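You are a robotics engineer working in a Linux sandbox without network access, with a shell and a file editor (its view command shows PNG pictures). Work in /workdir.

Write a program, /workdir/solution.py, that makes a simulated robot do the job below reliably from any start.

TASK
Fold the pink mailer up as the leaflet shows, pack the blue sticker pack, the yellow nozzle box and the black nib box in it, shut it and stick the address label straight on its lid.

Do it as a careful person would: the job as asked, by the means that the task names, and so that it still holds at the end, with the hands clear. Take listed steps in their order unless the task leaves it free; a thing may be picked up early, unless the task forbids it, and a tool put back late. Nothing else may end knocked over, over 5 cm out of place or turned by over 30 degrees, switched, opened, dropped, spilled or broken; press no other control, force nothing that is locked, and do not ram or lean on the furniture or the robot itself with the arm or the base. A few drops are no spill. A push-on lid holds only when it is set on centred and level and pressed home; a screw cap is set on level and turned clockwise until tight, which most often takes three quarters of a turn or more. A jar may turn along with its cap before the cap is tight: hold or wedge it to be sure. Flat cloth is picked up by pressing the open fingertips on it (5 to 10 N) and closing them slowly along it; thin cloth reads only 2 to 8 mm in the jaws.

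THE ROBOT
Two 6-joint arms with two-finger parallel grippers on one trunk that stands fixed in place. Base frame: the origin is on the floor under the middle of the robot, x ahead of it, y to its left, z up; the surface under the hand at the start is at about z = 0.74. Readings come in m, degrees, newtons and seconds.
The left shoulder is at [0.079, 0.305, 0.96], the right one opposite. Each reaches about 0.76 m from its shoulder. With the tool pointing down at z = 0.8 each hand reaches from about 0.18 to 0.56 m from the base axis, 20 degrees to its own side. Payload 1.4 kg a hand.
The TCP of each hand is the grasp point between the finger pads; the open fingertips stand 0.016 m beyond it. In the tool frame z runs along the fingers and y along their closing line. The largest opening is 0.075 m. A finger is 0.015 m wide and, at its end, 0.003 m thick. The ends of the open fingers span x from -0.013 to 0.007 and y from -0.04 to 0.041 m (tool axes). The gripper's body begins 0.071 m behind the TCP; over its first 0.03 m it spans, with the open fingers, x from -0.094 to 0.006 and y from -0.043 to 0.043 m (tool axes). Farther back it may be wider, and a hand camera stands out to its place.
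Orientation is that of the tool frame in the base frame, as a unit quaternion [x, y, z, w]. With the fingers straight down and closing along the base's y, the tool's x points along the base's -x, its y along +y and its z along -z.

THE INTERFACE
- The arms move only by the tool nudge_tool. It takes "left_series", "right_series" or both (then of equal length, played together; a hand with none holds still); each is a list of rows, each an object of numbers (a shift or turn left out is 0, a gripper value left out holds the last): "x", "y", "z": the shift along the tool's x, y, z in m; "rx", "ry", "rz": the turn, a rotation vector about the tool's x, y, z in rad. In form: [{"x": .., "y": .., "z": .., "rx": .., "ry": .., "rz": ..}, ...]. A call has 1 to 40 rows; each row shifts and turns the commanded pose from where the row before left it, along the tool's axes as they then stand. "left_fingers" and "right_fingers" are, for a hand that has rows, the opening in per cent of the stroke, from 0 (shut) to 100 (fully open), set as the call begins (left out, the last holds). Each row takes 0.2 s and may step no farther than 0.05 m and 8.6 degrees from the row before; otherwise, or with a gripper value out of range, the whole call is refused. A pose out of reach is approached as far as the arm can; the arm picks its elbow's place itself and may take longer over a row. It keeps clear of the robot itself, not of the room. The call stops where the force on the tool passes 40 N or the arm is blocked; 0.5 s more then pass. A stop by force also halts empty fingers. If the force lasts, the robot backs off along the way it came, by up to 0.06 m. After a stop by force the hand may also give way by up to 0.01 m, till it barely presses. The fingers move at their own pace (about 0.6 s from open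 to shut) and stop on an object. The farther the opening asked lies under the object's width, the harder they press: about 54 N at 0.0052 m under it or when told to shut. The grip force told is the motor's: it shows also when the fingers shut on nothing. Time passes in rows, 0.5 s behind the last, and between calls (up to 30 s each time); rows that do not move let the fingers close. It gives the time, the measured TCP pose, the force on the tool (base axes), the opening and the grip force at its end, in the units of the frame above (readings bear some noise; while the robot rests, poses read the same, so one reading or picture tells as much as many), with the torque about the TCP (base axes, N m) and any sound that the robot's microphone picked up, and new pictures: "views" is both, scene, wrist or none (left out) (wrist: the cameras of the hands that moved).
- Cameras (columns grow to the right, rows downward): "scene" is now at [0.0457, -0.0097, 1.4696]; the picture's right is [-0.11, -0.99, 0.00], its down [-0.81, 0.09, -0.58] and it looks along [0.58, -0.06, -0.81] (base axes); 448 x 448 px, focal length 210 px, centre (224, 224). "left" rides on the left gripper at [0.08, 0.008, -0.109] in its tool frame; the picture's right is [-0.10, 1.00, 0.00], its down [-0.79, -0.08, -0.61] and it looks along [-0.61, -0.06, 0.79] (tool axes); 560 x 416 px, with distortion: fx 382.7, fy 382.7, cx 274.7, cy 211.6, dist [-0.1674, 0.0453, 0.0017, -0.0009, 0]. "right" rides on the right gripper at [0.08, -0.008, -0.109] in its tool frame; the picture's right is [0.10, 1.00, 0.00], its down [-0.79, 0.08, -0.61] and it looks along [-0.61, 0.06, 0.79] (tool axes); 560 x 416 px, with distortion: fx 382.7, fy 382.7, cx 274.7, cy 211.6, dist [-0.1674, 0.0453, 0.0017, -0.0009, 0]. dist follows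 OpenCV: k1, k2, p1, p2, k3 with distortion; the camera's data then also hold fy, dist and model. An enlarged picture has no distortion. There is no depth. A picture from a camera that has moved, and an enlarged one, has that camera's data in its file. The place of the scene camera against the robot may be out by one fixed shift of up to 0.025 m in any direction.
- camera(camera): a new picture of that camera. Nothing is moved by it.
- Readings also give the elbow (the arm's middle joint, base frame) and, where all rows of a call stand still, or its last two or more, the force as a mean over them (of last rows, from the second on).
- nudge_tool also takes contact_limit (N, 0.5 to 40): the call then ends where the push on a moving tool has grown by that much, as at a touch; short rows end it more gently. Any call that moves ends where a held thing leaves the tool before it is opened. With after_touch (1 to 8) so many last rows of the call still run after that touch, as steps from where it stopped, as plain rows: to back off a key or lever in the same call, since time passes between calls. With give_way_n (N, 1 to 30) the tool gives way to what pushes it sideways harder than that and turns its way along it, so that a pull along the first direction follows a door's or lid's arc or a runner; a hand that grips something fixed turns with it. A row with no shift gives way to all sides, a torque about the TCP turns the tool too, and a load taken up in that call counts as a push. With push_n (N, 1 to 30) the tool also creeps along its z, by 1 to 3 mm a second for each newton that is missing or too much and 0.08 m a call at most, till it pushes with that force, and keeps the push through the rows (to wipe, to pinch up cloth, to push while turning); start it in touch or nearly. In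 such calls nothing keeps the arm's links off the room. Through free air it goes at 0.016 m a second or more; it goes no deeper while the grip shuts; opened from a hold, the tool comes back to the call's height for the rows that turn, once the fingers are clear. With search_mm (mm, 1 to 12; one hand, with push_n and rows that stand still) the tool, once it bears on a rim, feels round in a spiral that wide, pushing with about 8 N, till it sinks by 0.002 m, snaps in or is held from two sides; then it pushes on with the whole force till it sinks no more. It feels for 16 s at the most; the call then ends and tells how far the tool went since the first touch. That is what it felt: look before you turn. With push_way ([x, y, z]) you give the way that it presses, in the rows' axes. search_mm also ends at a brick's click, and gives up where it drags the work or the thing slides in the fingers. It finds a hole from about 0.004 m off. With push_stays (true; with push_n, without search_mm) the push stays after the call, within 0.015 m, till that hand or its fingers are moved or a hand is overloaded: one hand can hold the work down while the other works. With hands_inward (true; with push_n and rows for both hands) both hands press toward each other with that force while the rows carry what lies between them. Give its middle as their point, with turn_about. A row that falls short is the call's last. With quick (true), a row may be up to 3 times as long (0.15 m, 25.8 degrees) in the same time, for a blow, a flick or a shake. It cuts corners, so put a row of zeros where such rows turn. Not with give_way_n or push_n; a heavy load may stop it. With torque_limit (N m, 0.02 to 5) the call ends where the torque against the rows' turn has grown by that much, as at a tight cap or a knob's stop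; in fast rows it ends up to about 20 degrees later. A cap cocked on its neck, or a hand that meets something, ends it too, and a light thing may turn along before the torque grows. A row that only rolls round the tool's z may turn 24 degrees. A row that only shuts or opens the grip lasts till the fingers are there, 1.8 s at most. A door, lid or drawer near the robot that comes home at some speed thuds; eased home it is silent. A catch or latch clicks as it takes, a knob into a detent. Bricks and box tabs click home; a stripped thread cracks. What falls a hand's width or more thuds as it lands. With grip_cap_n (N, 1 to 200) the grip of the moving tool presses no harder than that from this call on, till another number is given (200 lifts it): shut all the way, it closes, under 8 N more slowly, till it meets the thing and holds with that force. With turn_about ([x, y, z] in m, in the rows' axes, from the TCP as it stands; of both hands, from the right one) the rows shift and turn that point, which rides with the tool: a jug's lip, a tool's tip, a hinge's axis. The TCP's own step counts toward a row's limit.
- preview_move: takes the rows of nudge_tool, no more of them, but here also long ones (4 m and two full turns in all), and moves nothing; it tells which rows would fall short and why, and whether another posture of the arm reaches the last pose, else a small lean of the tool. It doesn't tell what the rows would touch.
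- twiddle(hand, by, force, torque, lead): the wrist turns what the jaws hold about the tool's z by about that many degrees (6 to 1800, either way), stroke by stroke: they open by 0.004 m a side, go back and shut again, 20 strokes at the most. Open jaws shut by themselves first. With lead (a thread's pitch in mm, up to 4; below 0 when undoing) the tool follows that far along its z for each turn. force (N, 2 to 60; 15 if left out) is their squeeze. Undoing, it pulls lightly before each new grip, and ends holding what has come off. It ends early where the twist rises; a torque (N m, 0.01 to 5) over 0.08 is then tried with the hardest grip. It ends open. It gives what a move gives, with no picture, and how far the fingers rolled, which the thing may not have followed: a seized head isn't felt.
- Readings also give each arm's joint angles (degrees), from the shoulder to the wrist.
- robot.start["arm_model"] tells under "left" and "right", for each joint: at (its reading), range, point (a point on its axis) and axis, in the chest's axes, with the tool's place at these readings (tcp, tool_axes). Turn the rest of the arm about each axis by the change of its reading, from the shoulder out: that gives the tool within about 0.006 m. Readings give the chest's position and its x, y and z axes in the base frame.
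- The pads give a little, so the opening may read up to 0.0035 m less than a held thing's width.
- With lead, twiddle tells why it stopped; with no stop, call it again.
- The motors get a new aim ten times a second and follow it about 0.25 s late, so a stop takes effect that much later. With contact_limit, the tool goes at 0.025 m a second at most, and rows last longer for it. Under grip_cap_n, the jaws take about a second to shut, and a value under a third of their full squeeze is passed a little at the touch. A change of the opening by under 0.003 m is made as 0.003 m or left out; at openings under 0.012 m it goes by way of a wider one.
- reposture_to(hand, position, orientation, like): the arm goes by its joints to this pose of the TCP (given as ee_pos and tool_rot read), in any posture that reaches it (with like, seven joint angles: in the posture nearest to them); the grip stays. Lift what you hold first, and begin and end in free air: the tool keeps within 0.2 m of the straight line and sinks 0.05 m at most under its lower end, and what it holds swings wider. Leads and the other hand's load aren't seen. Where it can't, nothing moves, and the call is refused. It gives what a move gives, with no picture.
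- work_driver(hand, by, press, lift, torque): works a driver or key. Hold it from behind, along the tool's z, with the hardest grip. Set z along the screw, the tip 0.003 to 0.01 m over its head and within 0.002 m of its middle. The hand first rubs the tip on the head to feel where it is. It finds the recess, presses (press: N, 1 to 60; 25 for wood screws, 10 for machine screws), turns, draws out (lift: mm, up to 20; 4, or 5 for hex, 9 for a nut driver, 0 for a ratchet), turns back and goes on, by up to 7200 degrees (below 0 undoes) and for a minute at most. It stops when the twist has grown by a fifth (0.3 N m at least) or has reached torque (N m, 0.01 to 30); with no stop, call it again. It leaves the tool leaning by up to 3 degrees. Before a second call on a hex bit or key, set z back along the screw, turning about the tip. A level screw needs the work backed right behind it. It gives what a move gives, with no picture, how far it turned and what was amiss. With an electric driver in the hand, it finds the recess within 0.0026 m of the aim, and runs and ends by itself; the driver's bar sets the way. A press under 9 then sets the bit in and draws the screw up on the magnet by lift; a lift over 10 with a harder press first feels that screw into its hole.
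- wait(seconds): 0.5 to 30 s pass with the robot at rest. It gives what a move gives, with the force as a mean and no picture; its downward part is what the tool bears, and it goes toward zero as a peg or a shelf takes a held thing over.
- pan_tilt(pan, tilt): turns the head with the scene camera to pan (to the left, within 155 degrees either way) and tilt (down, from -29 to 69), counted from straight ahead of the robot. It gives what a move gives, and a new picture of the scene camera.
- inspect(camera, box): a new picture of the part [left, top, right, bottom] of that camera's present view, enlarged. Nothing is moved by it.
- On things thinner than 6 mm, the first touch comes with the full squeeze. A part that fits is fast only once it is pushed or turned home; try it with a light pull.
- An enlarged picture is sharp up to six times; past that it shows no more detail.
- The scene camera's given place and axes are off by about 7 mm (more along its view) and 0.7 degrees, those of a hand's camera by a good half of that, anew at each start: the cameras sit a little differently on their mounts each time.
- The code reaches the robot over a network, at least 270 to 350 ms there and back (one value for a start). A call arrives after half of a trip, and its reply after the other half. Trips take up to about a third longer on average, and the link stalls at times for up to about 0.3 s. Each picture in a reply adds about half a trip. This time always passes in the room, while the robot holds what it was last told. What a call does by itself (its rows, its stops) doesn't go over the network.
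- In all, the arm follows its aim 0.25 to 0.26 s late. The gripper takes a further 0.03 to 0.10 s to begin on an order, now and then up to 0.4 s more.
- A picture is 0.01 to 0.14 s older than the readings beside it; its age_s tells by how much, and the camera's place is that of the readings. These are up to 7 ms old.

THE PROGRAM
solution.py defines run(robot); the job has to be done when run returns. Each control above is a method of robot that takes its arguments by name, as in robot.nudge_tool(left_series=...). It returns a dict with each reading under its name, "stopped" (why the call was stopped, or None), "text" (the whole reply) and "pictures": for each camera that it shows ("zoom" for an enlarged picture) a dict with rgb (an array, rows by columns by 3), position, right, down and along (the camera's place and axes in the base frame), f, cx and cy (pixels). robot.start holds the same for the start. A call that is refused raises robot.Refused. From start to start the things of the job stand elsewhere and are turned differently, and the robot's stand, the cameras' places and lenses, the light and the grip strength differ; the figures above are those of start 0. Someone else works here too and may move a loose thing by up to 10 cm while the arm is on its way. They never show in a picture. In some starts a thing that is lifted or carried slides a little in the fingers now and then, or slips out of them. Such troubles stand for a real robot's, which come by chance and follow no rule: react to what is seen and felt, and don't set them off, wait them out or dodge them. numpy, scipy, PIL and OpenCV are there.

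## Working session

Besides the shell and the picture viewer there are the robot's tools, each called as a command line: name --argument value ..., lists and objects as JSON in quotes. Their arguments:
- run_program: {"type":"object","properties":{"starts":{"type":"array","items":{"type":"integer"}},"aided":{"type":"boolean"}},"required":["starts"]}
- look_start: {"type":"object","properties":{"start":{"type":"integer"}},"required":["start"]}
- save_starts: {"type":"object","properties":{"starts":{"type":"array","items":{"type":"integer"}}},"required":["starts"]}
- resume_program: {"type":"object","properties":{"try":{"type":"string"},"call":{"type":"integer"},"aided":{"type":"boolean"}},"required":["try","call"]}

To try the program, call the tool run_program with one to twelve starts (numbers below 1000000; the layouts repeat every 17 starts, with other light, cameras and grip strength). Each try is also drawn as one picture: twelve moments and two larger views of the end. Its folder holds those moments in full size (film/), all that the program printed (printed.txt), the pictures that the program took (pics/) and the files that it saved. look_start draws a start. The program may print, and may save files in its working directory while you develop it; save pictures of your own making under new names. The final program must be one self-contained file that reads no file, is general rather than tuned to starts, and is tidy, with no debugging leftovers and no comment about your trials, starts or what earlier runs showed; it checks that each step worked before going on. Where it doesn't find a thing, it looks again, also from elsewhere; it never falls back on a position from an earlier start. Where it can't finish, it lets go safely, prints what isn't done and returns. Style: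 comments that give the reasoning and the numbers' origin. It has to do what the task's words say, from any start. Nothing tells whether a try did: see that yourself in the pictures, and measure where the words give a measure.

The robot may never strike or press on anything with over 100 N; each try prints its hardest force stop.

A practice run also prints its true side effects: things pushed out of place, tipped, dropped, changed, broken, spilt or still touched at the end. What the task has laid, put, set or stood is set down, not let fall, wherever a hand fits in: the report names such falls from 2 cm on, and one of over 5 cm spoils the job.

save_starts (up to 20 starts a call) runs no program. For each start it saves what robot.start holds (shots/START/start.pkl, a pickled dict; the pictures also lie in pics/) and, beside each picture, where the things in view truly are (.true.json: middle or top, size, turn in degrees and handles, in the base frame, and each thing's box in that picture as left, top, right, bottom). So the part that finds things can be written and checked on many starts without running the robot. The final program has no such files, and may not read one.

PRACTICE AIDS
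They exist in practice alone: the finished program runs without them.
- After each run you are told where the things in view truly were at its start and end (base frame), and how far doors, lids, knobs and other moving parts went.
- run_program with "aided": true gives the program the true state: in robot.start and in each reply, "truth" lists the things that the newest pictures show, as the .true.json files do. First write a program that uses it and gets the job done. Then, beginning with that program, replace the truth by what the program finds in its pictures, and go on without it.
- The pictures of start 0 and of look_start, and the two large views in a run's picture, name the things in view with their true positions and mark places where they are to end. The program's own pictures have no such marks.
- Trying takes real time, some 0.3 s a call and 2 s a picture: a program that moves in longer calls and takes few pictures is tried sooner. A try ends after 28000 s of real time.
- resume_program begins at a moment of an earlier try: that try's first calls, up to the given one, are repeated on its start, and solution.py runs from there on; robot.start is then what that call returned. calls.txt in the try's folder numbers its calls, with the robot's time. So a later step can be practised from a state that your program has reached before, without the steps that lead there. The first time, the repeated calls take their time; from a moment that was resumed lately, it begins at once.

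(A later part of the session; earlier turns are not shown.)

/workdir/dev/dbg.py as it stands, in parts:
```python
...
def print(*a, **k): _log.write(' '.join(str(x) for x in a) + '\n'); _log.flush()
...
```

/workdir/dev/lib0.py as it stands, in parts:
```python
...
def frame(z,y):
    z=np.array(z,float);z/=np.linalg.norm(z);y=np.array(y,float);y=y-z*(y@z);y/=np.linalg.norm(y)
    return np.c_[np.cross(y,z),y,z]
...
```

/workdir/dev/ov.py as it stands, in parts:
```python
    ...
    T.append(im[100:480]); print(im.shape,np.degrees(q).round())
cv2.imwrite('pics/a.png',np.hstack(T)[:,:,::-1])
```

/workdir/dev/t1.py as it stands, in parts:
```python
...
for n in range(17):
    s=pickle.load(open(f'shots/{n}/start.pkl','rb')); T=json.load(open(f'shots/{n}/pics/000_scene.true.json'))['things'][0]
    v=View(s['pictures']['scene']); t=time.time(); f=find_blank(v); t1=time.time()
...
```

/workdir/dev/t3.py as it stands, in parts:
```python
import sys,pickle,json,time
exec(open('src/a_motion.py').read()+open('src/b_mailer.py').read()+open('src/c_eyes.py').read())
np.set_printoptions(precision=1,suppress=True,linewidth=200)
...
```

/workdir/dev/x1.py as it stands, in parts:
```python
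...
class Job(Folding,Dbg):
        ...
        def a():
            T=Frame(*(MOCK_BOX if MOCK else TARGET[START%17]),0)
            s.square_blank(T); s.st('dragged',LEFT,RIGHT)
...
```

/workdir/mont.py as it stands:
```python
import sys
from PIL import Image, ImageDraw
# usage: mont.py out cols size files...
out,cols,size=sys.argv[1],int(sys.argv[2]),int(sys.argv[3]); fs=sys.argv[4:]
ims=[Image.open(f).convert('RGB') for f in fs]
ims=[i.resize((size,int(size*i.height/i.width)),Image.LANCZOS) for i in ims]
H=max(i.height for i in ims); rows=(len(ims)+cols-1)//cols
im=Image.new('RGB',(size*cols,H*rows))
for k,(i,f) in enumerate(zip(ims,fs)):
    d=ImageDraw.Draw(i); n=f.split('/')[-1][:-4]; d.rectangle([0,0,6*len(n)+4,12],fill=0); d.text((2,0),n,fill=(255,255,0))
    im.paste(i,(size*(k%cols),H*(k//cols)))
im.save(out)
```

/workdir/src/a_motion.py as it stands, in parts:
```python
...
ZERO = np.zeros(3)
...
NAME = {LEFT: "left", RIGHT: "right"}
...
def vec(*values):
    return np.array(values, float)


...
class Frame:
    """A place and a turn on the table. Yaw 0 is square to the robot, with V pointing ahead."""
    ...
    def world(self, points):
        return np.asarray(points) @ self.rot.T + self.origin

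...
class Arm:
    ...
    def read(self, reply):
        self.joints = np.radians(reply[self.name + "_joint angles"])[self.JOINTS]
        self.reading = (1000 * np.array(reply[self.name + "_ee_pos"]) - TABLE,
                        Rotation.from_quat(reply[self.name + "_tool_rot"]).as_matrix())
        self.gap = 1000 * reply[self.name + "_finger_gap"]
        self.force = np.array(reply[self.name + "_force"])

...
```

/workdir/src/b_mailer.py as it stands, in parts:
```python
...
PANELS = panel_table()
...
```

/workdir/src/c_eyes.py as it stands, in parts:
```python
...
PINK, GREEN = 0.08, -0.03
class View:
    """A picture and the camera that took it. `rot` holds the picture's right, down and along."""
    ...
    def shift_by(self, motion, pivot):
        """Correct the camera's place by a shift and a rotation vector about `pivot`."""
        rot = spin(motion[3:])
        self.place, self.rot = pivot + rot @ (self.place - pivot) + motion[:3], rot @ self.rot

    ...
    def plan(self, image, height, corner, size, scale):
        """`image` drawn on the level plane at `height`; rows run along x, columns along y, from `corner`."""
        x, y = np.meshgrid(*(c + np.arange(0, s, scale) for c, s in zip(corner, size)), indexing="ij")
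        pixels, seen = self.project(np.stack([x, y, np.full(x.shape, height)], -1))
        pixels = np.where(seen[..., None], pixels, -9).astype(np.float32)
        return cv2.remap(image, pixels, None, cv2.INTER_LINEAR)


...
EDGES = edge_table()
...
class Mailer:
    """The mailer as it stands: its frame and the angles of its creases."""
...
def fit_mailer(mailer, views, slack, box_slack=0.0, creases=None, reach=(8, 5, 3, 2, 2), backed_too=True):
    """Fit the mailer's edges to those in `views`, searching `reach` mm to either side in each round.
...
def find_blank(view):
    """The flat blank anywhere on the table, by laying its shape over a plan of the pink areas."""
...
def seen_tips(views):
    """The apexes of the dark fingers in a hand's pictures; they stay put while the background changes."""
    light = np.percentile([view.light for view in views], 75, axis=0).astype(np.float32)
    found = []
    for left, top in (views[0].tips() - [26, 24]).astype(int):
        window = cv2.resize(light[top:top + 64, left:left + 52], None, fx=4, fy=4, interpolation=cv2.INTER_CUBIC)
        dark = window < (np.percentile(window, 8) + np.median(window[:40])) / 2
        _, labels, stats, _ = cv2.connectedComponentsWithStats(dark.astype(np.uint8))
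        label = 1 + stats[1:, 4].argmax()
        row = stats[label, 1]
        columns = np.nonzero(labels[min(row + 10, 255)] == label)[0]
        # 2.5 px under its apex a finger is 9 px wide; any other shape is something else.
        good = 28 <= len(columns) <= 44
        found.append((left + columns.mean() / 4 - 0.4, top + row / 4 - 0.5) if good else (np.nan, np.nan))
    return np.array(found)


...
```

run_program --starts '[9,14]' --aided true

```text
start 9: the program ran to its end; ended at 419 s after 223 calls; force stops 3, the hardest at 55 N; side effects: mo box right inner is still touched; picture: runs/027_start9/film.png
truly, at the start (base frame, m): pink mailer middle [0.432, -0.023, 0.741], turned -64.0 degrees; blue sticker pack middle [0.521, -0.464, 0.756], turned -101.0 degrees; pink mailer inside top [0.435, -0.022, 0.743], turned -64.0 degrees; yellow nozzle box middle [0.605, -0.48, 0.756], turned -101.0 degrees; black nib box middle [0.438, -0.447, 0.756], turned -101.0 degrees; address label middle [0.372, 0.33, 0.815], turned -106.0 degrees; label feeder middle [0.409, 0.319, 0.777], turned -106.0 degrees; pink mailer left inner wall middle [0.339, 0.172, 0.741], turned to 0.0 degrees (shut 90.0, open 0.0); pink mailer left wall top middle [0.355, 0.137, 0.741], turned to 0.0 degrees (shut 90.0, open 0.0); order goods board middle [0.521, -0.464, 0.744], turned -101.0 degrees; pink mailer left outer wall middle [0.372, 0.102, 0.741], turned to 0.0 degrees (shut 90.0, open 0.0); pink mailer left back ear middle [0.465, 0.135, 0.741], turned to 0.0 degrees (shut 90.0, open 0.0); pink mailer left front ear middle [0.288, 0.05, 0.741], turned to -0.0 degrees (shut 90.0, open 0.0); pink mailer left lid wing middle [0.559, 0.169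, 0.741], turned to 0.0 degrees (shut 90.0, open 0.0)
truly, at the end (base frame, m): pink mailer middle [0.444, -0.067, 0.759], turned -104.0 degrees; blue sticker pack middle [0.521, -0.464, 0.756], turned -101.0 degrees; pink mailer inside top [0.449, -0.068, 0.759], turned -104.0 degrees; yellow nozzle box middle [0.605, -0.48, 0.756], turned -101.0 degrees; black nib box middle [0.438, -0.447, 0.756], turned -101.0 degrees; address label middle [0.372, 0.329, 0.815], turned -106.0 degrees; pink mailer right inner wall middle [0.438, -0.212, 0.858], turned to 24.8 degrees (shut 90.0, open 0.0); pink mailer right wall top middle [0.429, -0.206, 0.822], turned to 1.7 degrees (shut 90.0, open 0.0); pink mailer right outer wall middle [0.424, -0.186, 0.789], turned to 61.4 degrees (shut 90.0, open 0.0); pink mailer right front ear middle [0.322, -0.17, 0.787], turned to 1.2 degrees (shut 90.0, open 0.0); pink mailer left inner wall middle [0.496, 0.046, 0.842], turned to 73.5 degrees (shut 90.0, open 0.0); pink mailer right back ear middle [0.502, -0.184, 0.78], turned to 90.1 degrees (shut 90.0, open 0.0); pink mailer front wall middle [0.352, -0.045, 0.786], turned to 0.7 degrees (shut 90.0, open 0.0); pink mailer left front ear middle [0.383, 0.08, 0.786], turned to 0.4 degrees (shut 90.0, open 0.0); pink mailer left wall top middle [0.495, 0.071, 0.817], turned to 11.2 degrees (shut 90.0, open 0.0); pink mailer left outer wall middle [0.482, 0.052, 0.787], turned to 53.8 degrees (shut 90.0, open 0.0)
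truly, parts that move: pink mailer left inner wall turns from 90 (shut) to 0 (open) degrees: 0 at the start, -0.1 to 126.4 on the way, 73.5 at the end; pink mailer left wall top turns from 90 (shut) to 0 (open) degrees: 0 at the start, -2.4 to 28.6 on the way, 11.2 at the end; pink mailer left outer wall turns from 90 (shut) to 0 (open) degrees: 0 at the start, 0 to 96.2 on the way, 53.8 at the end; pink mailer left back ear turns from 90 (shut) to 0 (open) degrees: 0 at the start, 0 to 172 on the way, 89.1 at the end; pink mailer left front ear turns from 90 (shut) to 0 (open) degrees: -0 at the start, -0 to 0.5 on the way, 0.4 at the end; pink mailer left lid wing turns from 90 (shut) to 0 (open) degrees: 0 at the start, 0 to 0 on the way, 0 at the end; pink mailer right front ear turns from 90 (shut) to 0 (open) degrees: -0 at the start, -0 to 1.2 on the way, 1.2 at the end; pink mailer right inner wall turns from 90 (shut) to 0 (open) degrees: 0 at the start, -0.1 to 47.2 on the way, 24.8 at the end

start 14: the program ran to its end; ended at 350 s after 171 calls; force stops 1, the hardest at 40 N; side effects: mo box is still touched; picture: runs/027_start14/film.png
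truly, at the start (base frame, m): pink mailer middle [0.415, 0.064, 0.741], turned -97.0 degrees; blue sticker pack middle [0.549, -0.402, 0.756], turned 63.0 degrees; pink mailer inside top [0.419, 0.063, 0.743], turned -97.0 degrees; yellow nozzle box middle [0.473, -0.364, 0.756], turned 63.0 degrees; black nib box middle [0.624, -0.441, 0.756], turned 63.0 degrees; address label middle [0.474, 0.411, 0.815], turned -117.0 degrees; label feeder middle [0.508, 0.394, 0.777], turned -117.0 degrees; pink mailer left inner wall middle [0.442, 0.278, 0.741], turned to 0.0 degrees (shut 90.0, open 0.0); pink mailer left front ear middle [0.334, 0.204, 0.741], turned to -0.0 degrees (shut 90.0, open 0.0); pink mailer left wall top middle [0.437, 0.24, 0.741], turned to 0.0 degrees (shut 90.0, open 0.0); pink mailer left outer wall middle [0.432, 0.202, 0.741], turned to 0.0 degrees (shut 90.0, open 0.0); order goods board middle [0.549, -0.402, 0.744], turned 63.0 degrees; pink mailer left back ear middle [0.529, 0.179, 0.741], turned to 0.0 degrees (shut 90.0, open 0.0); pink mailer front wall middle [0.317, 0.076, 0.741], turned to 0.0 degrees (shut 90.0, open 0.0)
truly, at the end (base frame, m): pink mailer middle [0.401, 0.011, 0.741], turned -91.0 degrees; blue sticker pack middle [0.549, -0.402, 0.756], turned 63.0 degrees; pink mailer inside top [0.405, 0.011, 0.743], turned -91.0 degrees; yellow nozzle box middle [0.473, -0.364, 0.756], turned 63.0 degrees; black nib box middle [0.624, -0.441, 0.756], turned 63.0 degrees; address label middle [0.474, 0.411, 0.815], turned -117.0 degrees; pink mailer left inner wall middle [0.406, 0.227, 0.742], turned to 0.1 degrees (shut 90.0, open 0.0); pink mailer left wall top middle [0.405, 0.189, 0.742], turned to -0.2 degrees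 (shut 90.0, open 0.0); pink mailer front wall middle [0.302, 0.013, 0.742], turned to 0.2 degrees (shut 90.0, open 0.0); pink mailer back wall middle [0.497, 0.009, 0.758], turned to 28.3 degrees (shut 90.0, open 0.0); pink mailer left outer wall middle [0.404, 0.15, 0.742], turned to 0.0 degrees (shut 90.0, open 0.0); pink mailer left back ear middle [0.484, 0.108, 0.783], turned to 91.8 degrees (shut 90.0, open 0.0); pink mailer right outer wall middle [0.398, -0.128, 0.742], turned to 0.2 degrees (shut 90.0, open 0.0); pink mailer right back ear middle [0.48, -0.091, 0.783], turned to 89.8 degrees (shut 90.0, open 0.0); pink mailer right front ear middle [0.3, -0.116, 0.742], turned to 0.0 degrees (shut 90.0, open 0.0); pink mailer right wall top middle [0.398, -0.167, 0.742], turned to 0.1 degrees (shut 90.0, open 0.0)
truly, parts that move: pink mailer left inner wall turns from 90 (shut) to 0 (open) degrees: 0 at the start, -0.1 to 0.4 on the way, 0.1 at the end; pink mailer left front ear turns from 90 (shut) to 0 (open) degrees: -0 at the start, -0 to 0.1 on the way, 0.1 at the end; pink mailer left wall top turns from 90 (shut) to 0 (open) degrees: 0 at the start, -0.4 to 0.7 on the way, -0.2 at the end; pink mailer left outer wall turns from 90 (shut) to 0 (open) degrees: 0 at the start, 0 to 0.3 on the way, 0 at the end; pink mailer left back ear turns from 90 (shut) to 0 (open) degrees: 0 at the start, 0 to 172 on the way, 91.8 at the end; pink mailer front wall turns from 90 (shut) to 0 (open) degrees: 0 at the start, 0 to 0.3 on the way, 0.2 at the end; pink mailer right inner wall turns from 90 (shut) to 0 (open) degrees: 0 at the start, 0 to 0 on the way, -0 at the end; pink mailer right wall top turns from 90 (shut) to 0 (open) degrees: 0 at the start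, 0 to 0.2 on the way, 0.1 at the end
```

```bash
cd /workdir; cut -c1-170 runs/027_start9/log.txt | awk '/== front/{print;exit}1' | grep -v tau;  echo; cut -c1-170 runs/027_start14/log.txt | grep -v tau | awk '/== cal/{print;f=1} !f{print} /== back0/{f=0}'
```

```text
[3] view  |-3,-13 y2 t0
[4] view  |-3,-13 y2 t0
[5] view  |-3,-13 y2 t0
[6] view  |-3,-13 y2 t0
[7] view  |-3,-13 y2 t0
[8] view  |-3,-13 y2 t0
cal [1.7 0.7 1.9 1.1 2.3 1.5 1.6 0.7 2.5 2.7 1.4 0.6] 
  [ 0.3 -0.1  0.   4.7  3.2 -3.8] [ 1.7 -4.3 -3.3] [-5.9 -1.6 -0.1] 
  [ 0.2  0.1  0.1  3.4  0.1 -0.9] [ 0.3  4.  -2.7] [ 1.6 -3.4 -3.4]
gauge [-13.3   5.9   0. ] -0.2 scene [-25.5  -9.7 -14.1] [ 0.6 -0.3  0.9]
== cal: call 8 t=19
[11] lag l(-61,34,3.0)F(-10,-3,12)g0 r(164,-129,1.6)F(-0,4,4)g0  |43,-34 y-17 t0
[12] lag l(-52,35,2.8)F(-10,-3,13)g0 r(167,-134,1.6)F(-1,3,2)g0  |48,-37 y-18 t0
[14] dragged l(-132,27,32.6)F(-2,-3,-0)g0 r(135,-36,32.2)F(1,1,-2)g0  |-13,3 y8 t0
== drag: call 17 t=38
[18] hop 
[20] hold r(26,41,1.0)F(2,-0,18)g0 
[22] touch l(-171,90,0.9)F(-3,-3,8)g40 
[23] edge l(-154,92,2.2)F(-4,4,4)g40 
[24] top l(-108,94,51.4)F(5,8,-1)g40 r(26,41,1.1)F(0,-0,17)g0 
[27] touch l(-173,91,0.8)F(-2,-4,7)g40 
[28] edge l(-154,92,2.1)F(-8,-3,3)g40 
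[29] top l(-125,93,53.2)F(-8,-3,5)g40 r(26,41,1.0)F(1,-1,17)g0 Lbe=59
[32] before l(-172,92,13.3)F(-1,-1,2)g0 Lbe=27
[33] flat l(-63,92,8.1)F(-2,0,9)g0 r(26,41,1.0)F(0,0,16)g0 Lbe=172
[34] rest l(-130,93,97.2)F(1,-0,-3)g0 Lbe=91
== bearL: call 38 t=80
[39] hop  |2,-0 y0 t0
[41] hold l(-31,40,2.0)F(-2,-1,22)g0  |2,-0 y0 t0
[43] touch r(170,90,-1.2)F(-0,-0,4)g40  |2,-0 y0 t0
[44] edge r(157,90,-1.3)F(7,-7,5)g40  |2,-0 y0 t0
[45] top r(132,91,48.0)F(7,1,6)g40 l(-30,40,1.9)F(-2,-2,21)g0 Rbe=54 |2,-0 y0 t0
[48] before r(172,89,13.1)F(0,1,2)g0 Rbe=25 |2,-0 y0 t0
[49] flat r(63,90,6.4)F(-0,-1,7)g0 l(-30,39,1.9)F(-3,-2,22)g0 Rbe=172 |2,-0 y0 t0
[50] rest r(131,92,97.4)F(1,2,-2)g0 Rbe=90 |2,-0 y0 t0
== bearR: call 54 t=111
[55] hop 
[59] ear held r(100,103,36.3)F(1,-7,0)g2 l(-32,-12,3.4)F(-2,-2,23)g0 
[68] swung r(100,59,52.1)F(0,2,-1)g2 l(-32,-13,3.5)F(-2,-1,22)g0 
[70] let go r(101,77,50.4)F(1,1,0)g36 bW=18
[72] ear held r(100,86,50.8)F(0,6,2)g2 l(-32,-13,3.6)F(-3,-1,22)g0 
[81] swung r(101,42,50.2)F(1,-6,11)g2 l(-31,-12,3.5)F(-2,-1,22)g0 
[83] let go r(99,66,54.2)F(1,-2,1)g36 bW=28
== back0: call 88 t=160
[89] hop lid=-3
[91] hold l(7,23,4.0)F(-2,-1,17)g0 
[93] touch r(64,-149,0.7)F(1,-3,12)g40 
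[94] edge r(64,-131,2.4)F(-0,-4,3)g40 
[95] top r(61,-78,66.0)F(2,-4,1)g40 l(6,25,3.9)F(-1,-1,17)g0  |0,2 y1 t0
[98] touch r(63,-151,0.7)F(1,-1,12)g40  |0,2 y1 t0
[99] edge r(56,-107,9.2)F(1,-2,1)g40  |0,3 y1 t0
[100] top r(53,-55,65.8)F(1,-4,-0)g40 l(6,25,3.9)F(0,-0,18)g0  |0,3 y1 t0
[103] touch r(63,-153,1.0)F(1,-4,10)g40  |0,3 y1 t0
[104] edge r(56,-109,8.5)F(-0,-3,2)g40  |0,3 y1 t0
[105] top r(54,-56,66.9)F(-0,-3,0)g40 l(6,25,3.9)F(-1,-0,18)g0  |0,3 y1 t0
[108] touch r(64,-156,0.8)F(1,0,10)g40  |0,3 y1 t0
[109] edge r(57,-103,10.9)F(-1,1,-0)g40  |0,3 y1 t0
[110] top r(55,-55,66.2)F(1,-5,1)g40 l(6,25,3.9)F(-0,1,17)g0  |0,3 y1 t0
[113] hop  |0,3 y1 t0
[116] before r(88,-145,19.0)F(-0,0,2)g62  |0,3 y1 t0
[117] up r(87,-71,55.0)F(0,1,2)g62 l(-16,19,2.1)F(-2,-3,21)g0  |0,3 y1 t0
[118] flat r(92,-22,4.6)F(-0,-1,1)g12 l(-16,19,2.1)F(-2,-2,21)g0  |0,3 y1 t0
[119] rest r(89,-78,107.1)F(0,0,-2)g12  |0,3 y1 t0
== front: call 123 t=242

[3] view  |-6,14 y1 t0
[4] view  |-6,14 y1 t0
[5] view  |-6,14 y1 t0
[6] view  |-6,14 y1 t0
[7] view  |-6,14 y1 t0
[8] view  |-6,14 y1 t0
cal [0.7 0.6 2.1 1.5 2.7 1.7 0.8 0.7 2.1 5.5 0.6 1.4] 
  [-0.1 -0.5  0.8 -1.  -0.5  1.2] [-0.3  0.7  1.2] [ 2.4  2.7 -4.5] 
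  [-0.1 -0.   0.1  1.   1.9  3.7] [-1.1 -0.8  0.1] [ 4.5 -1.4 -6.9]
gauge [ 1.9 -2.6  0. ] -0.5 scene [15.   0.9  0.5] [-0.2 -0.2  0.4]
== cal: call 8 t=19
[93] hop 
[95] hold l(8,22,6.2)F(-0,1,19)g0 
[97] touch r(66,-147,-1.3)F(-0,0,1)g40 
[98] edge r(64,-137,-1.0)F(-2,-7,8)g41 
[99] top r(64,-87,61.6)F(2,-2,0)g40 l(8,22,6.3)F(-1,-0,20)g0 
[102] touch r(67,-149,-1.3)F(0,0,1)g40 
[103] edge r(63,-137,-1.0)F(1,-11,4)g41 
[104] top r(63,-87,61.5)F(1,-1,-0)g40 l(8,23,6.2)F(0,0,20)g0 
[107] touch r(66,-150,-1.8)F(-1,0,3)g40 
[108] edge r(63,-137,-1.0)F(-2,-9,9)g41 
[109] top r(64,-86,60.9)F(3,-2,0)g40 l(8,23,6.1)F(-2,-1,20)g0 
[112] touch r(67,-153,-1.0)F(-0,-1,2)g40 
[113] edge r(63,-137,-1.0)F(-2,-10,6)g41 
  !! 114 stopped in row 5 (left hand): the force on the tool passed its limit at 40 N 
[114] top r(63,-113,12.3)F(-1,-0,-0)g40 l(12,26,10.4)F(0,1,2)g0 
[117] hop 
[120] before r(88,-140,16.6)F(1,-1,2)g62 
[121] up r(85,-71,54.0)F(1,-3,0)g62 l(-15,13,10.2)F(1,1,-2)g0 
[122] flat r(93,-21,4.0)F(0,-2,8)g12 l(-15,13,10.3)F(-0,1,-1)g0 
[123] rest r(87,-75,103.9)F(1,2,-2)g12 
== front: call 127 t=252
[129] wall held r(60,-63,49.3)F(-1,-0,-1)g0 
[130] swept l(-48,-39,51.7)F(1,5,-2)g52 r(60,-63,49.3)F(-0,-0,-0)g0 
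[131] clamped l(-46,-49,52.2)F(2,5,-1)g29 r(61,-63,49.3)F(-1,-0,-1)g0 
[134] ear l(-53,-52,108.7)F(1,0,-1)g52 
== fearL: call 137 t=272
[139] wall held l(-45,-52,56.6)F(-0,-1,1)g0 
[140] swept r(66,-50,42.5)F(-2,3,-2)g53 l(-45,-52,56.6)F(0,-0,-0)g0 
[141] clamped r(63,-61,41.9)F(-1,1,-0)g29 l(-45,-52,56.6)F(1,-0,0)g0 
[144] ear r(64,-61,98.5)F(1,-0,-2)g52 
== fearR: call 147 t=290
[148] hop 
[150] hold r(15,-9,2.6)F(2,0,18)g0 
[152] touch l(-234,18,1.2)F(-4,2,25)g39 
[153] edge l(-230,19,1.9)F(-13,-1,22)g40 
[154] top l(-163,35,62.6)F(-1,-6,0)g40 r(15,-9,2.6)F(1,-1,20)g0 
[157] touch l(-237,16,0.5)F(-6,-0,28)g39 
[158] edge l(-233,16,1.4)F(-14,3,26)g40 
[159] top l(-166,33,60.3)F(0,0,-1)g40 r(15,-9,2.5)F(2,-1,20)g0 
[162] touch l(-241,16,0.8)F(-5,-1,28)g39 
[163] edge l(-236,17,1.9)F(-14,-1,22)g41 
[164] top l(-170,32,60.8)F(0,-1,-2)g40 r(15,-9,2.5)F(3,0,20)g0 
[167] touch l(-243,17,0.6)F(-3,1,26)g39 
[168] edge l(-238,17,1.5)F(-15,1,26)g40 
[169] top l(-171,34,60.9)F(-1,4,-2)g40 r(15,-9,2.5)F(2,-0,20)g0 
FAILED a flap does not lift off the table
```

```bash
cd /workdir; grep tau runs/027_start9/log.txt | head -17 | cut -c1-90; grep "let go" runs/027_start14/log.txt; sed -n '/== fearR/,$p' runs/027_start9/log.txt | cut -c1-130 | grep -v tau | head -24; python3 mont.py pics/t.png 4 400 runs/027_start9/v_0[1-3]*.png runs/027_start9/v_10*.png runs/027_start14/v_1[0-2]*.png runs/027_start14/v_13*
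```

```text
[60] 6 tau5 r(102,85,32.6)F(-2,11,-9)g2 bW=5
[61] 12 tau14 r(100,93,43.6)F(0,10,-2)g2 bW=12
[62] 19 tau21 r(99,88,46.9)F(-2,9,-4)g2 bW=18
[63] 25 tau27 r(100,83,49.6)F(-1,9,-5)g2 bW=24
[64] 31 tau33 r(100,78,50.9)F(-1,8,-5)g2 bW=30
[65] 38 tau39 r(101,71,52.5)F(-0,6,-6)g2 bW=36
[66] 44 tau45 r(101,65,52.4)F(-0,5,-0)g2 bW=42
[67] 50 tau51 r(101,60,52.3)F(0,2,2)g2 bW=49
[73] 29 tau5 r(100,77,50.4)F(-1,10,-2)g2 bW=23
[74] 36 tau13 r(100,75,54.7)F(-1,8,1)g2 bW=30
[75] 42 tau19 r(100,69,55.4)F(-0,5,1)g2 bW=36
[76] 48 tau25 r(100,63,55.7)F(0,4,4)g2 bW=42
[77] 54 tau31 r(100,57,55.7)F(1,2,-1)g2 bW=49
[78] 60 tau37 r(100,52,54.2)F(-0,1,8)g2 bW=55
[79] 67 tau44 r(100,46,52.6)F(0,-4,12)g2 bW=61
[80] 73 tau50 r(101,41,50.3)F(-0,-4,11)g2 bW=67
[180] 46 tau2 r(101,56,52.3)F(-1,9,-6)g2 bW=33
[74] let go r(99,79,53.9)F(2,-1,2)g36 bW=18
[87] let go r(100,65,55.7)F(2,-3,1)g36 bW=28
== fearR: call 143 t=279
[144] hop 
[146] hold r(15,-11,0.3)F(1,1,20)g0 
[148] touch l(-260,-0,0.3)F(-1,-1,7)g40 
[149] edge l(-245,2,1.2)F(-7,2,4)g41 
[150] top l(-213,2,61.8)F(-8,-4,6)g40 r(15,-11,0.3)F(0,0,18)g0 Li=44 Lt=15
[153] before l(-261,2,12.1)F(-11,-6,23)g0 Li=17 Lt=0
[154] 60 l(-168,1,100.0)F(-2,1,-2)g0 r(15,-11,0.3)F(1,-1,19)g0 Li=49 Lo=28 Lt=16
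[155] 110 l(-61,-1,103.2)F(-4,-3,3)g0 r(15,-11,0.3)F(1,-0,20)g0 Li=60 Lo=80
[156] rest l(-201,1,159.5)F(-1,-0,-1)g0 Li=28 Lo=36 Lt=5
[158] hop 
[160] hold l(-15,-8,3.0)F(1,1,18)g0 
[162] touch r(260,-0,-1.0)F(1,1,3)g40 
[163] edge r(248,-2,-0.9)F(9,2,2)g41 
[164] top r(217,-2,59.6)F(7,1,4)g40 l(-15,-8,2.9)F(0,-0,17)g0 Ri=38 Rt=20
[167] before r(250,-2,11.6)F(4,7,-3)g0 Ri=14 Rt=4
[168] 60 r(170,-2,101.3)F(2,0,-1)g0 l(-15,-9,2.7)F(-1,1,16)g0 Ri=41 Ro=31 Rt=21
[169] 110 r(61,-1,103.7)F(0,7,1)g0 l(-15,-9,2.7)F(-1,0,17)g0 Ri=45 Ro=86
[170] rest r(199,-1,158.1)F(-2,-5,-2)g0 Ri=22 Ro=40 Rt=9
== sides: call 174 t=349
[175] hop 
[179] ear held r(100,70,56.5)F(-1,-1,0)g2 l(-36,-11,4.3)F(-3,-2,18)g0 
[188] swung r(100,26,41.5)F(-0,-1,2)g2 l(-35,-11,4.4)F(-1,-1,19)g0 
[189] up r(100,26,41.0)F(1,2,1)g2 l(-35,-11,4.4)F(-1,-2,18)g0 
```

View /workdir/pics/t.png

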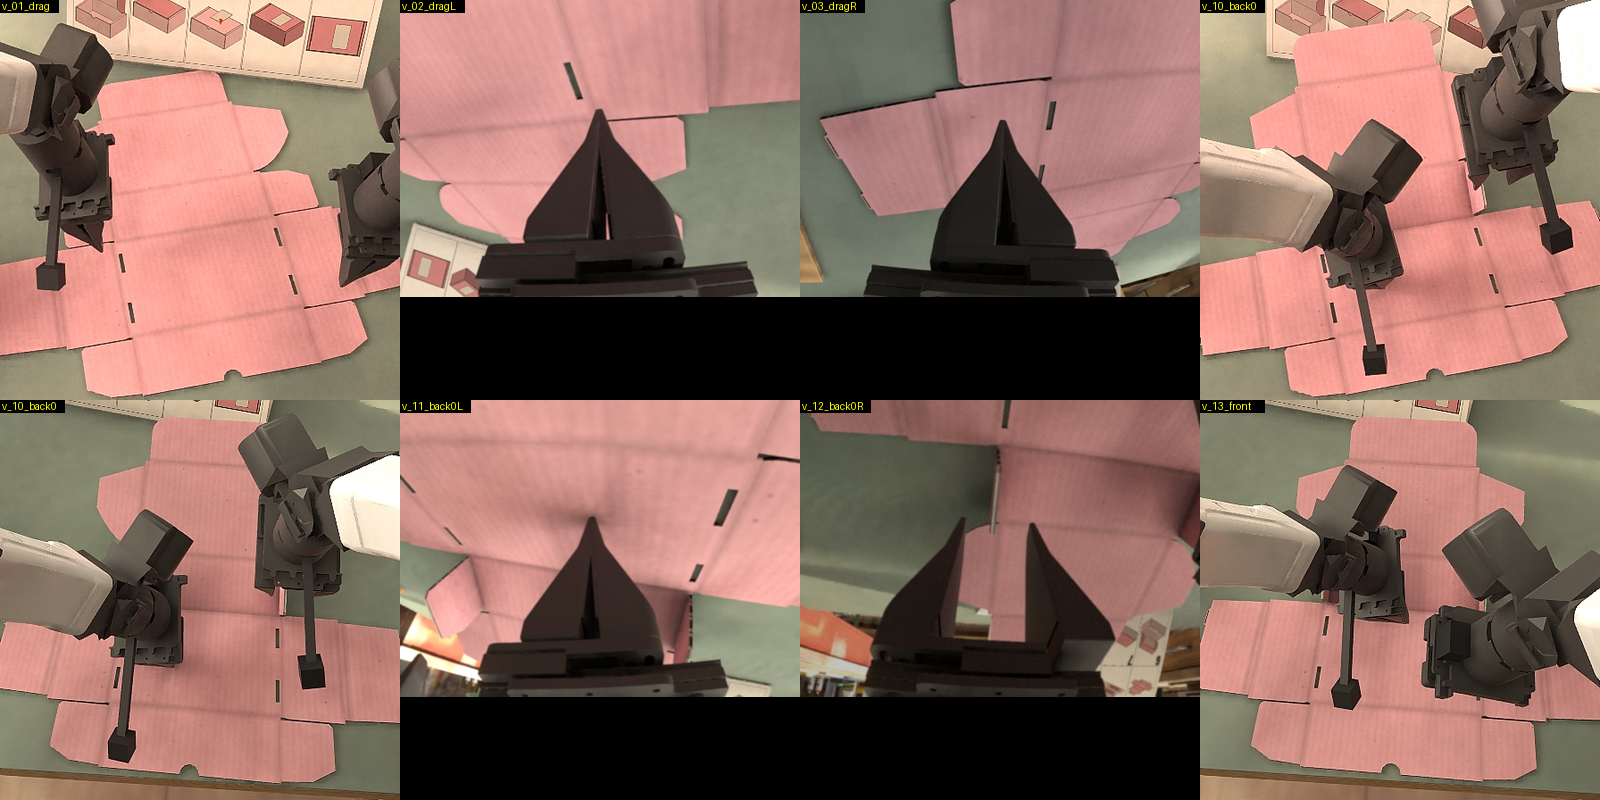

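```bash
cd /workdir
cat > dev/lay2.py <<'E'
import sys,pickle,json,time
exec(open('src/a_motion.py').read()+open('src/b_mailer.py').read()+open('src/c_eyes.py').read())
tiles=[]
for n in range(17):
    s=pickle.load(open(f'shots/{n}/start.pkl','rb')); TT=json.load(open(f'shots/{n}/pics/000_scene.true.json'))['things']; T=TT[0]
    v=View(s['pictures']['scene']); f=find_blank(v); tf=Frame(T['centre'][0]*1000,T['centre'][1]*1000,T['yaw']+90)
    m=fit_mailer(Mailer(f,{}),[v],(1e-3,1e-6),50,reach=(15,10,8,6),backed_too=False)[0]
    v.shift_by(np.r_[tf.origin-m.box.origin,ZERO],v.place); fit_mailer(Mailer(tf,{}),[v],(15,.012),reach=(12,8,6,6),backed_too=False)
    k=3; im=v.plan(s['pictures']['scene']['rgb'],0,(100,-650),(850,1200),k).copy(); pk=v.plan(v.pink,0,(100,-650),(850,1200),k)
    free=(pk<GREEN)|(pk>PINK); e=[100+k*np.argmax(cv2.erode(free[:,j].astype('u1'),np.ones((5,1)),anchor=(0,0))) for j in range(80,330)]
    print(n,'edge',np.percentile(e,[20,50]).round(),T['centre'][:2],T['yaw']+90,end=' | ' if n%2==0 else '\n')
    px=lambda p:np.rint((p[:,1::-1]-[-650,100])/k).astype(int)
    for t in TT:
        if t['name'] in('label feeder','order goods board'):
            cv2.polylines(im,[px(cv2.boxPoints(((t['centre'][0]*1e3,t['centre'][1]*1e3),(t['size'][0]*1e3,t['size'][1]*1e3),t['yaw'])))],True,(255,255,0),1)
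    for p in PANELS.values(): cv2.polylines(im,[px(Frame(360,-30,0).world(p[3]))],True,(0,255,255),1)
    im=im[::-1,::-1].copy(); cv2.putText(im,str(n),(3,18),0,0.7,(255,255,255),2); tiles.append(im)
tiles+=[tiles[0]*0]*3
cv2.imwrite('pics/a.png',np.vstack([np.hstack(tiles[i*4:i*4+4]) for i in range(5)])[:,:,::-1])
E
python3 dev/lay2.py
```

```text
0 edge [208. 208.] [0.367, -0.044] -30.0 | 1 edge [184. 190.] [0.328, 0.081] -24.0
2 edge [190. 193.] [0.381, -0.048] 35.0 | 3 edge [190. 196.] [0.352, -0.058] -19.0
4 edge [301. 313.] [0.465, 0.008] 32.0 | 5 edge [211. 211.] [0.411, -0.052] -17.0
6 edge [187. 187.] [0.387, -0.163] -26.0 | 7 edge [262. 262.] [0.413, -0.044] -15.0
8 edge [259. 262.] [0.434, -0.065] -34.0 | 9 edge [214. 214.] [0.432, -0.023] 26.0
10 edge [211. 211.] [0.387, 0.051] 12.0 | 11 edge [208. 211.] [0.403, 0.12] 1.0
12 edge [208. 211.] [0.398, 0.026] -18.0 | 13 edge [187. 187.] [0.394, 0.025] -48.0
14 edge [259. 262.] [0.415, 0.064] -7.0 | 15 edge [208. 211.] [0.388, -0.054] -39.0
16 edge [208. 211.] [0.396, -0.112] 14.0 | 
```

View /workdir/pics/a.png

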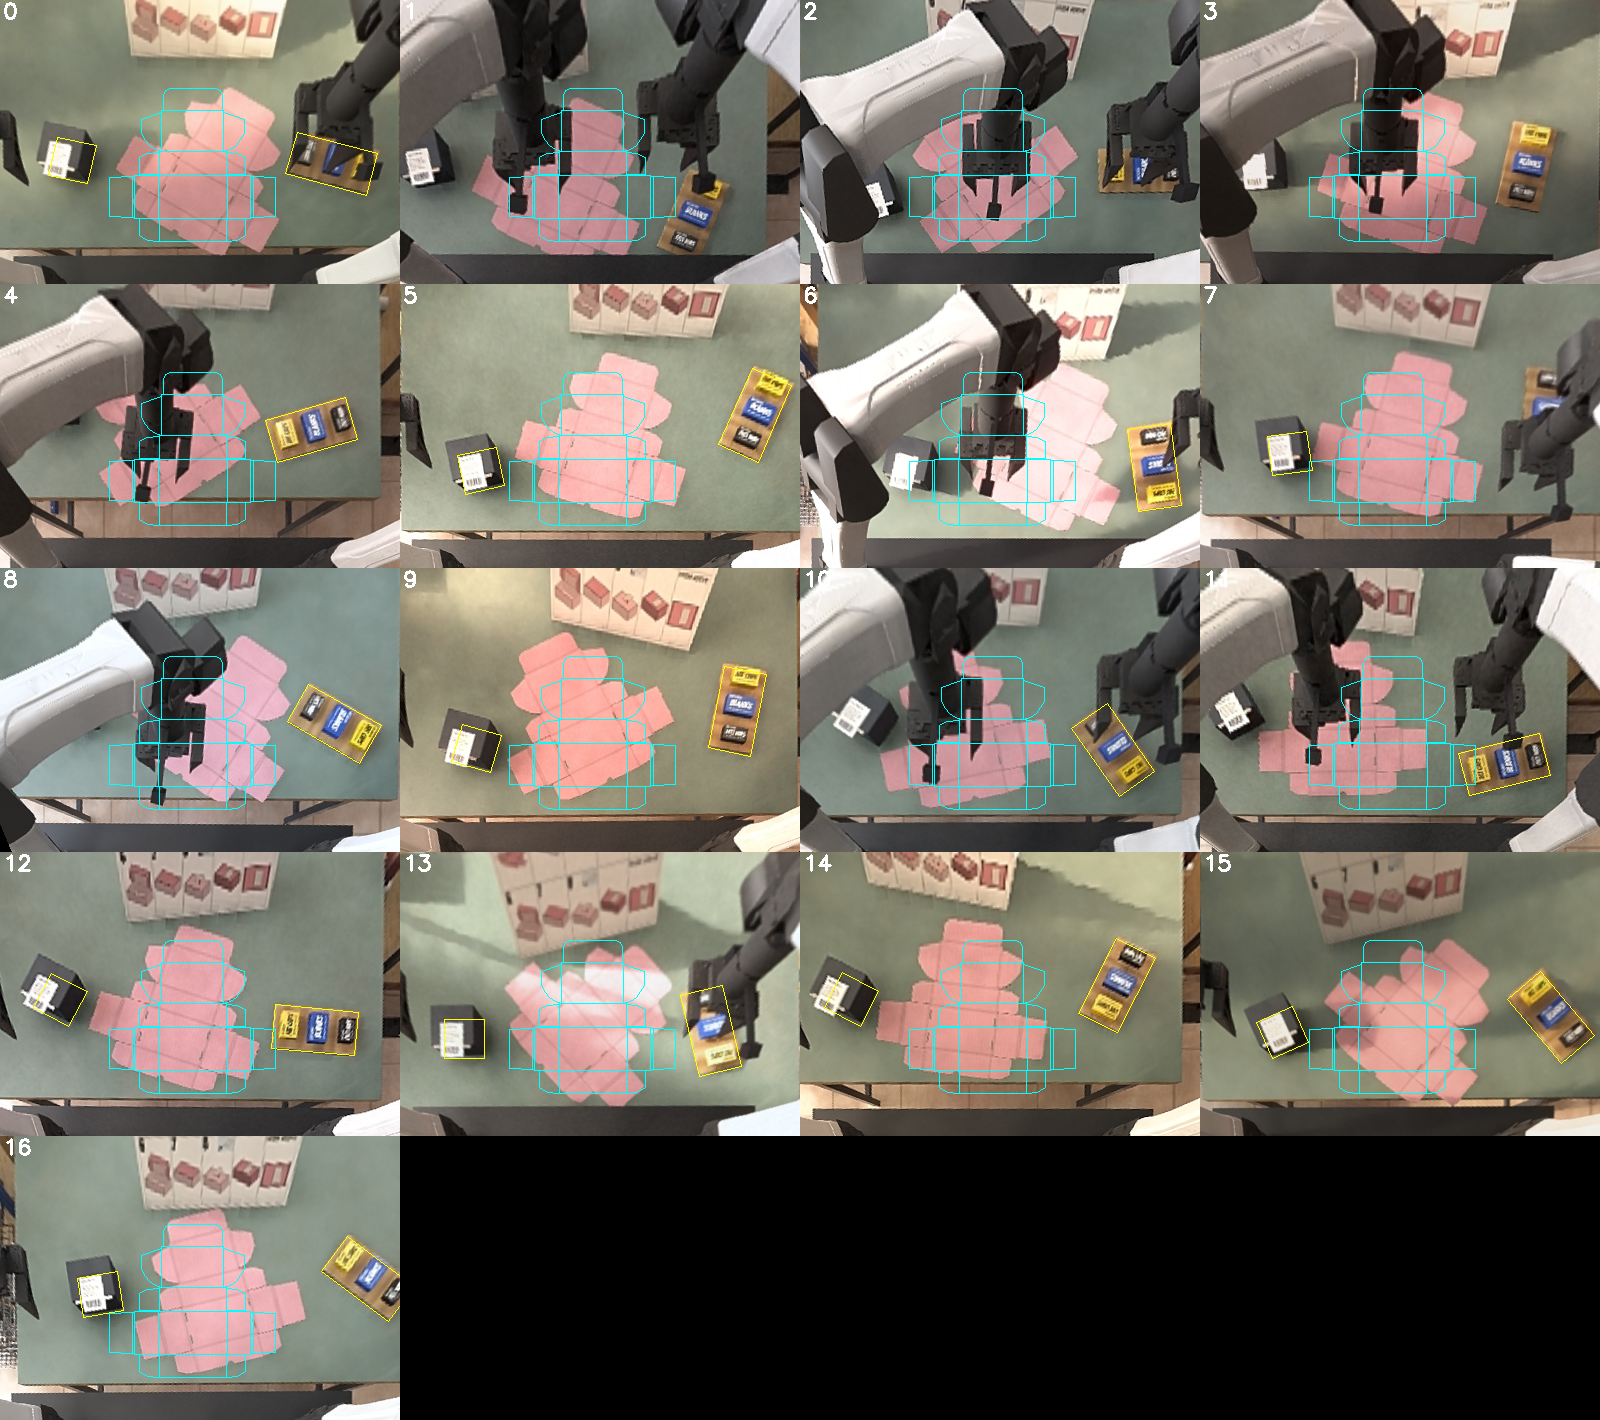

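```bash
cd /workdir; cat >> src/c_eyes.py <<'E'


def choose_place(view, box):
    """The table's front edge, and the frame in which the blank and the hands have most room to work."""
    scale, corner = 3, vec(140, -650)
    pink, light = (view.plan(image, 0, corner, (750, 1300), scale) for image in (view.pink, view.light))
    free = cv2.morphologyEx(((pink < GREEN) | (pink > PINK)).astype(np.uint8), cv2.MORPH_OPEN, np.ones((5, 5)))
    edge = corner[0] + scale * np.median(free[:, 80:-80].argmax(0))
    for _, _, _, outline in PANELS.values():
        cv2.fillConvexPoly(free, np.rint((box.world(outline)[:, 1::-1] - corner[::-1]) / scale).astype(int), 1)
    free[:int((edge - corner[0]) / scale) + 2] = 1
    taken = cv2.morphologyEx(1 - free, cv2.MORPH_OPEN, np.ones((7, 7)))
    # The dark feeder stands 75 mm high and is in the hands' way; the board of goods is low.
    tall = cv2.morphologyEx(taken * (light < 0.6 * np.median(light[pink < GREEN])), cv2.MORPH_OPEN, np.ones((13, 13)))
    rooms = [scale * (cv2.distanceTransform(1 - mask, cv2.DIST_L2, 3) - cv2.distanceTransform(mask, cv2.DIST_L2, 3))
             for mask in (taken, tall)]
    outline = np.array([point for _, point, _, crease in EDGES if crease is None][::4])
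    hands = np.array([(s * u, v, 0) for s in NAME for u, v in ((290, -10), (295, 40), (295, 90), (215, 130), (215, 180))])
    tips = vec([-268, 0, 0], [268, 0, 0])
    # The hand that lifts the front wall has to stay 212 mm out, clear of the robot's mounting plate.
    # It needs table to stand on in front of the wall, or else the wall must overhang the table.
    depths = [x for x in range(348, 430, 4) if x - 135 > edge + 22 or edge - 58 < x - 135 < edge - 18]

    def cost(frame):
        total = 0.1 * (frame.origin[0] - 350) + (frame.origin[1] / 50) ** 2 + (frame.yaw / 3) ** 2
        for points, room, wanted in ((outline, rooms[0], 15), (tips, rooms[0], 25), (hands, rooms[1], 30)):
            gaps = map_coordinates(room, ((frame.world(points)[:, :2] - corner) / scale).T, order=1, mode="nearest")
            total += (np.maximum(0, wanted - gaps).max() / 3) ** 2
        return total
    return edge, min((Frame(x, y, yaw) for x in depths for y in range(-170, 131, 6) for yaw in (-8, -4, 0, 4, 8)), key=cost)
E
python3 - <<'E'
s=open('/workdir/dev/lay2.py').read()
s=s.replace("    px=lambda","    t0=time.time(); ed,tg=choose_place(v,tf); print('->',ed,tg.origin[:2],tg.yaw,round(time.time()-t0,1))\n    px=lambda").replace("Frame(360,-30,0)","tg").replace("    print(n,'edge'","    0 and print(n,'edge'")
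open('/workdir/dev/lay2.py','w').write(s)
E
python3 dev/lay2.py | paste - - -; python3 -c "
import cv2; a=cv2.imread('/workdir/pics/a.png'); cv2.imwrite('/workdir/pics/a.png',cv2.resize(a,None,fx=.7,fy=.7,interpolation=cv2.INTER_AREA))"
```

```text
-> 209.0 [368.  -2.] 0 0.2	-> 191.0 [352.  -2.] 0 0.3	-> 191.0 [352. -26.] 8 0.3
-> 197.0 [356. -98.] -8 0.3	-> 311.0 [392.  58.] 4 0.2	-> 212.0 [372. -56.] 0 0.2
-> 188.0 [ 348. -170.] 0 0.3	-> 263.0 [348. -50.] 0 0.2	-> 263.0 [ 348. -116.] -4 0.2
-> 215.0 [376. -74.] 0 0.2	-> 212.0 [372. -50.] -8 0.2	-> 209.0 [368.  58.] 0 0.2
-> 212.0 [372.   4.] 8 0.2	-> 188.0 [348. -44.] 0 0.3	-> 260.0 [348.  -2.] 0 0.2
-> 209.0 [368. -50.] 0 0.3	-> 209.0 [368. -50.] 0 0.3	
```

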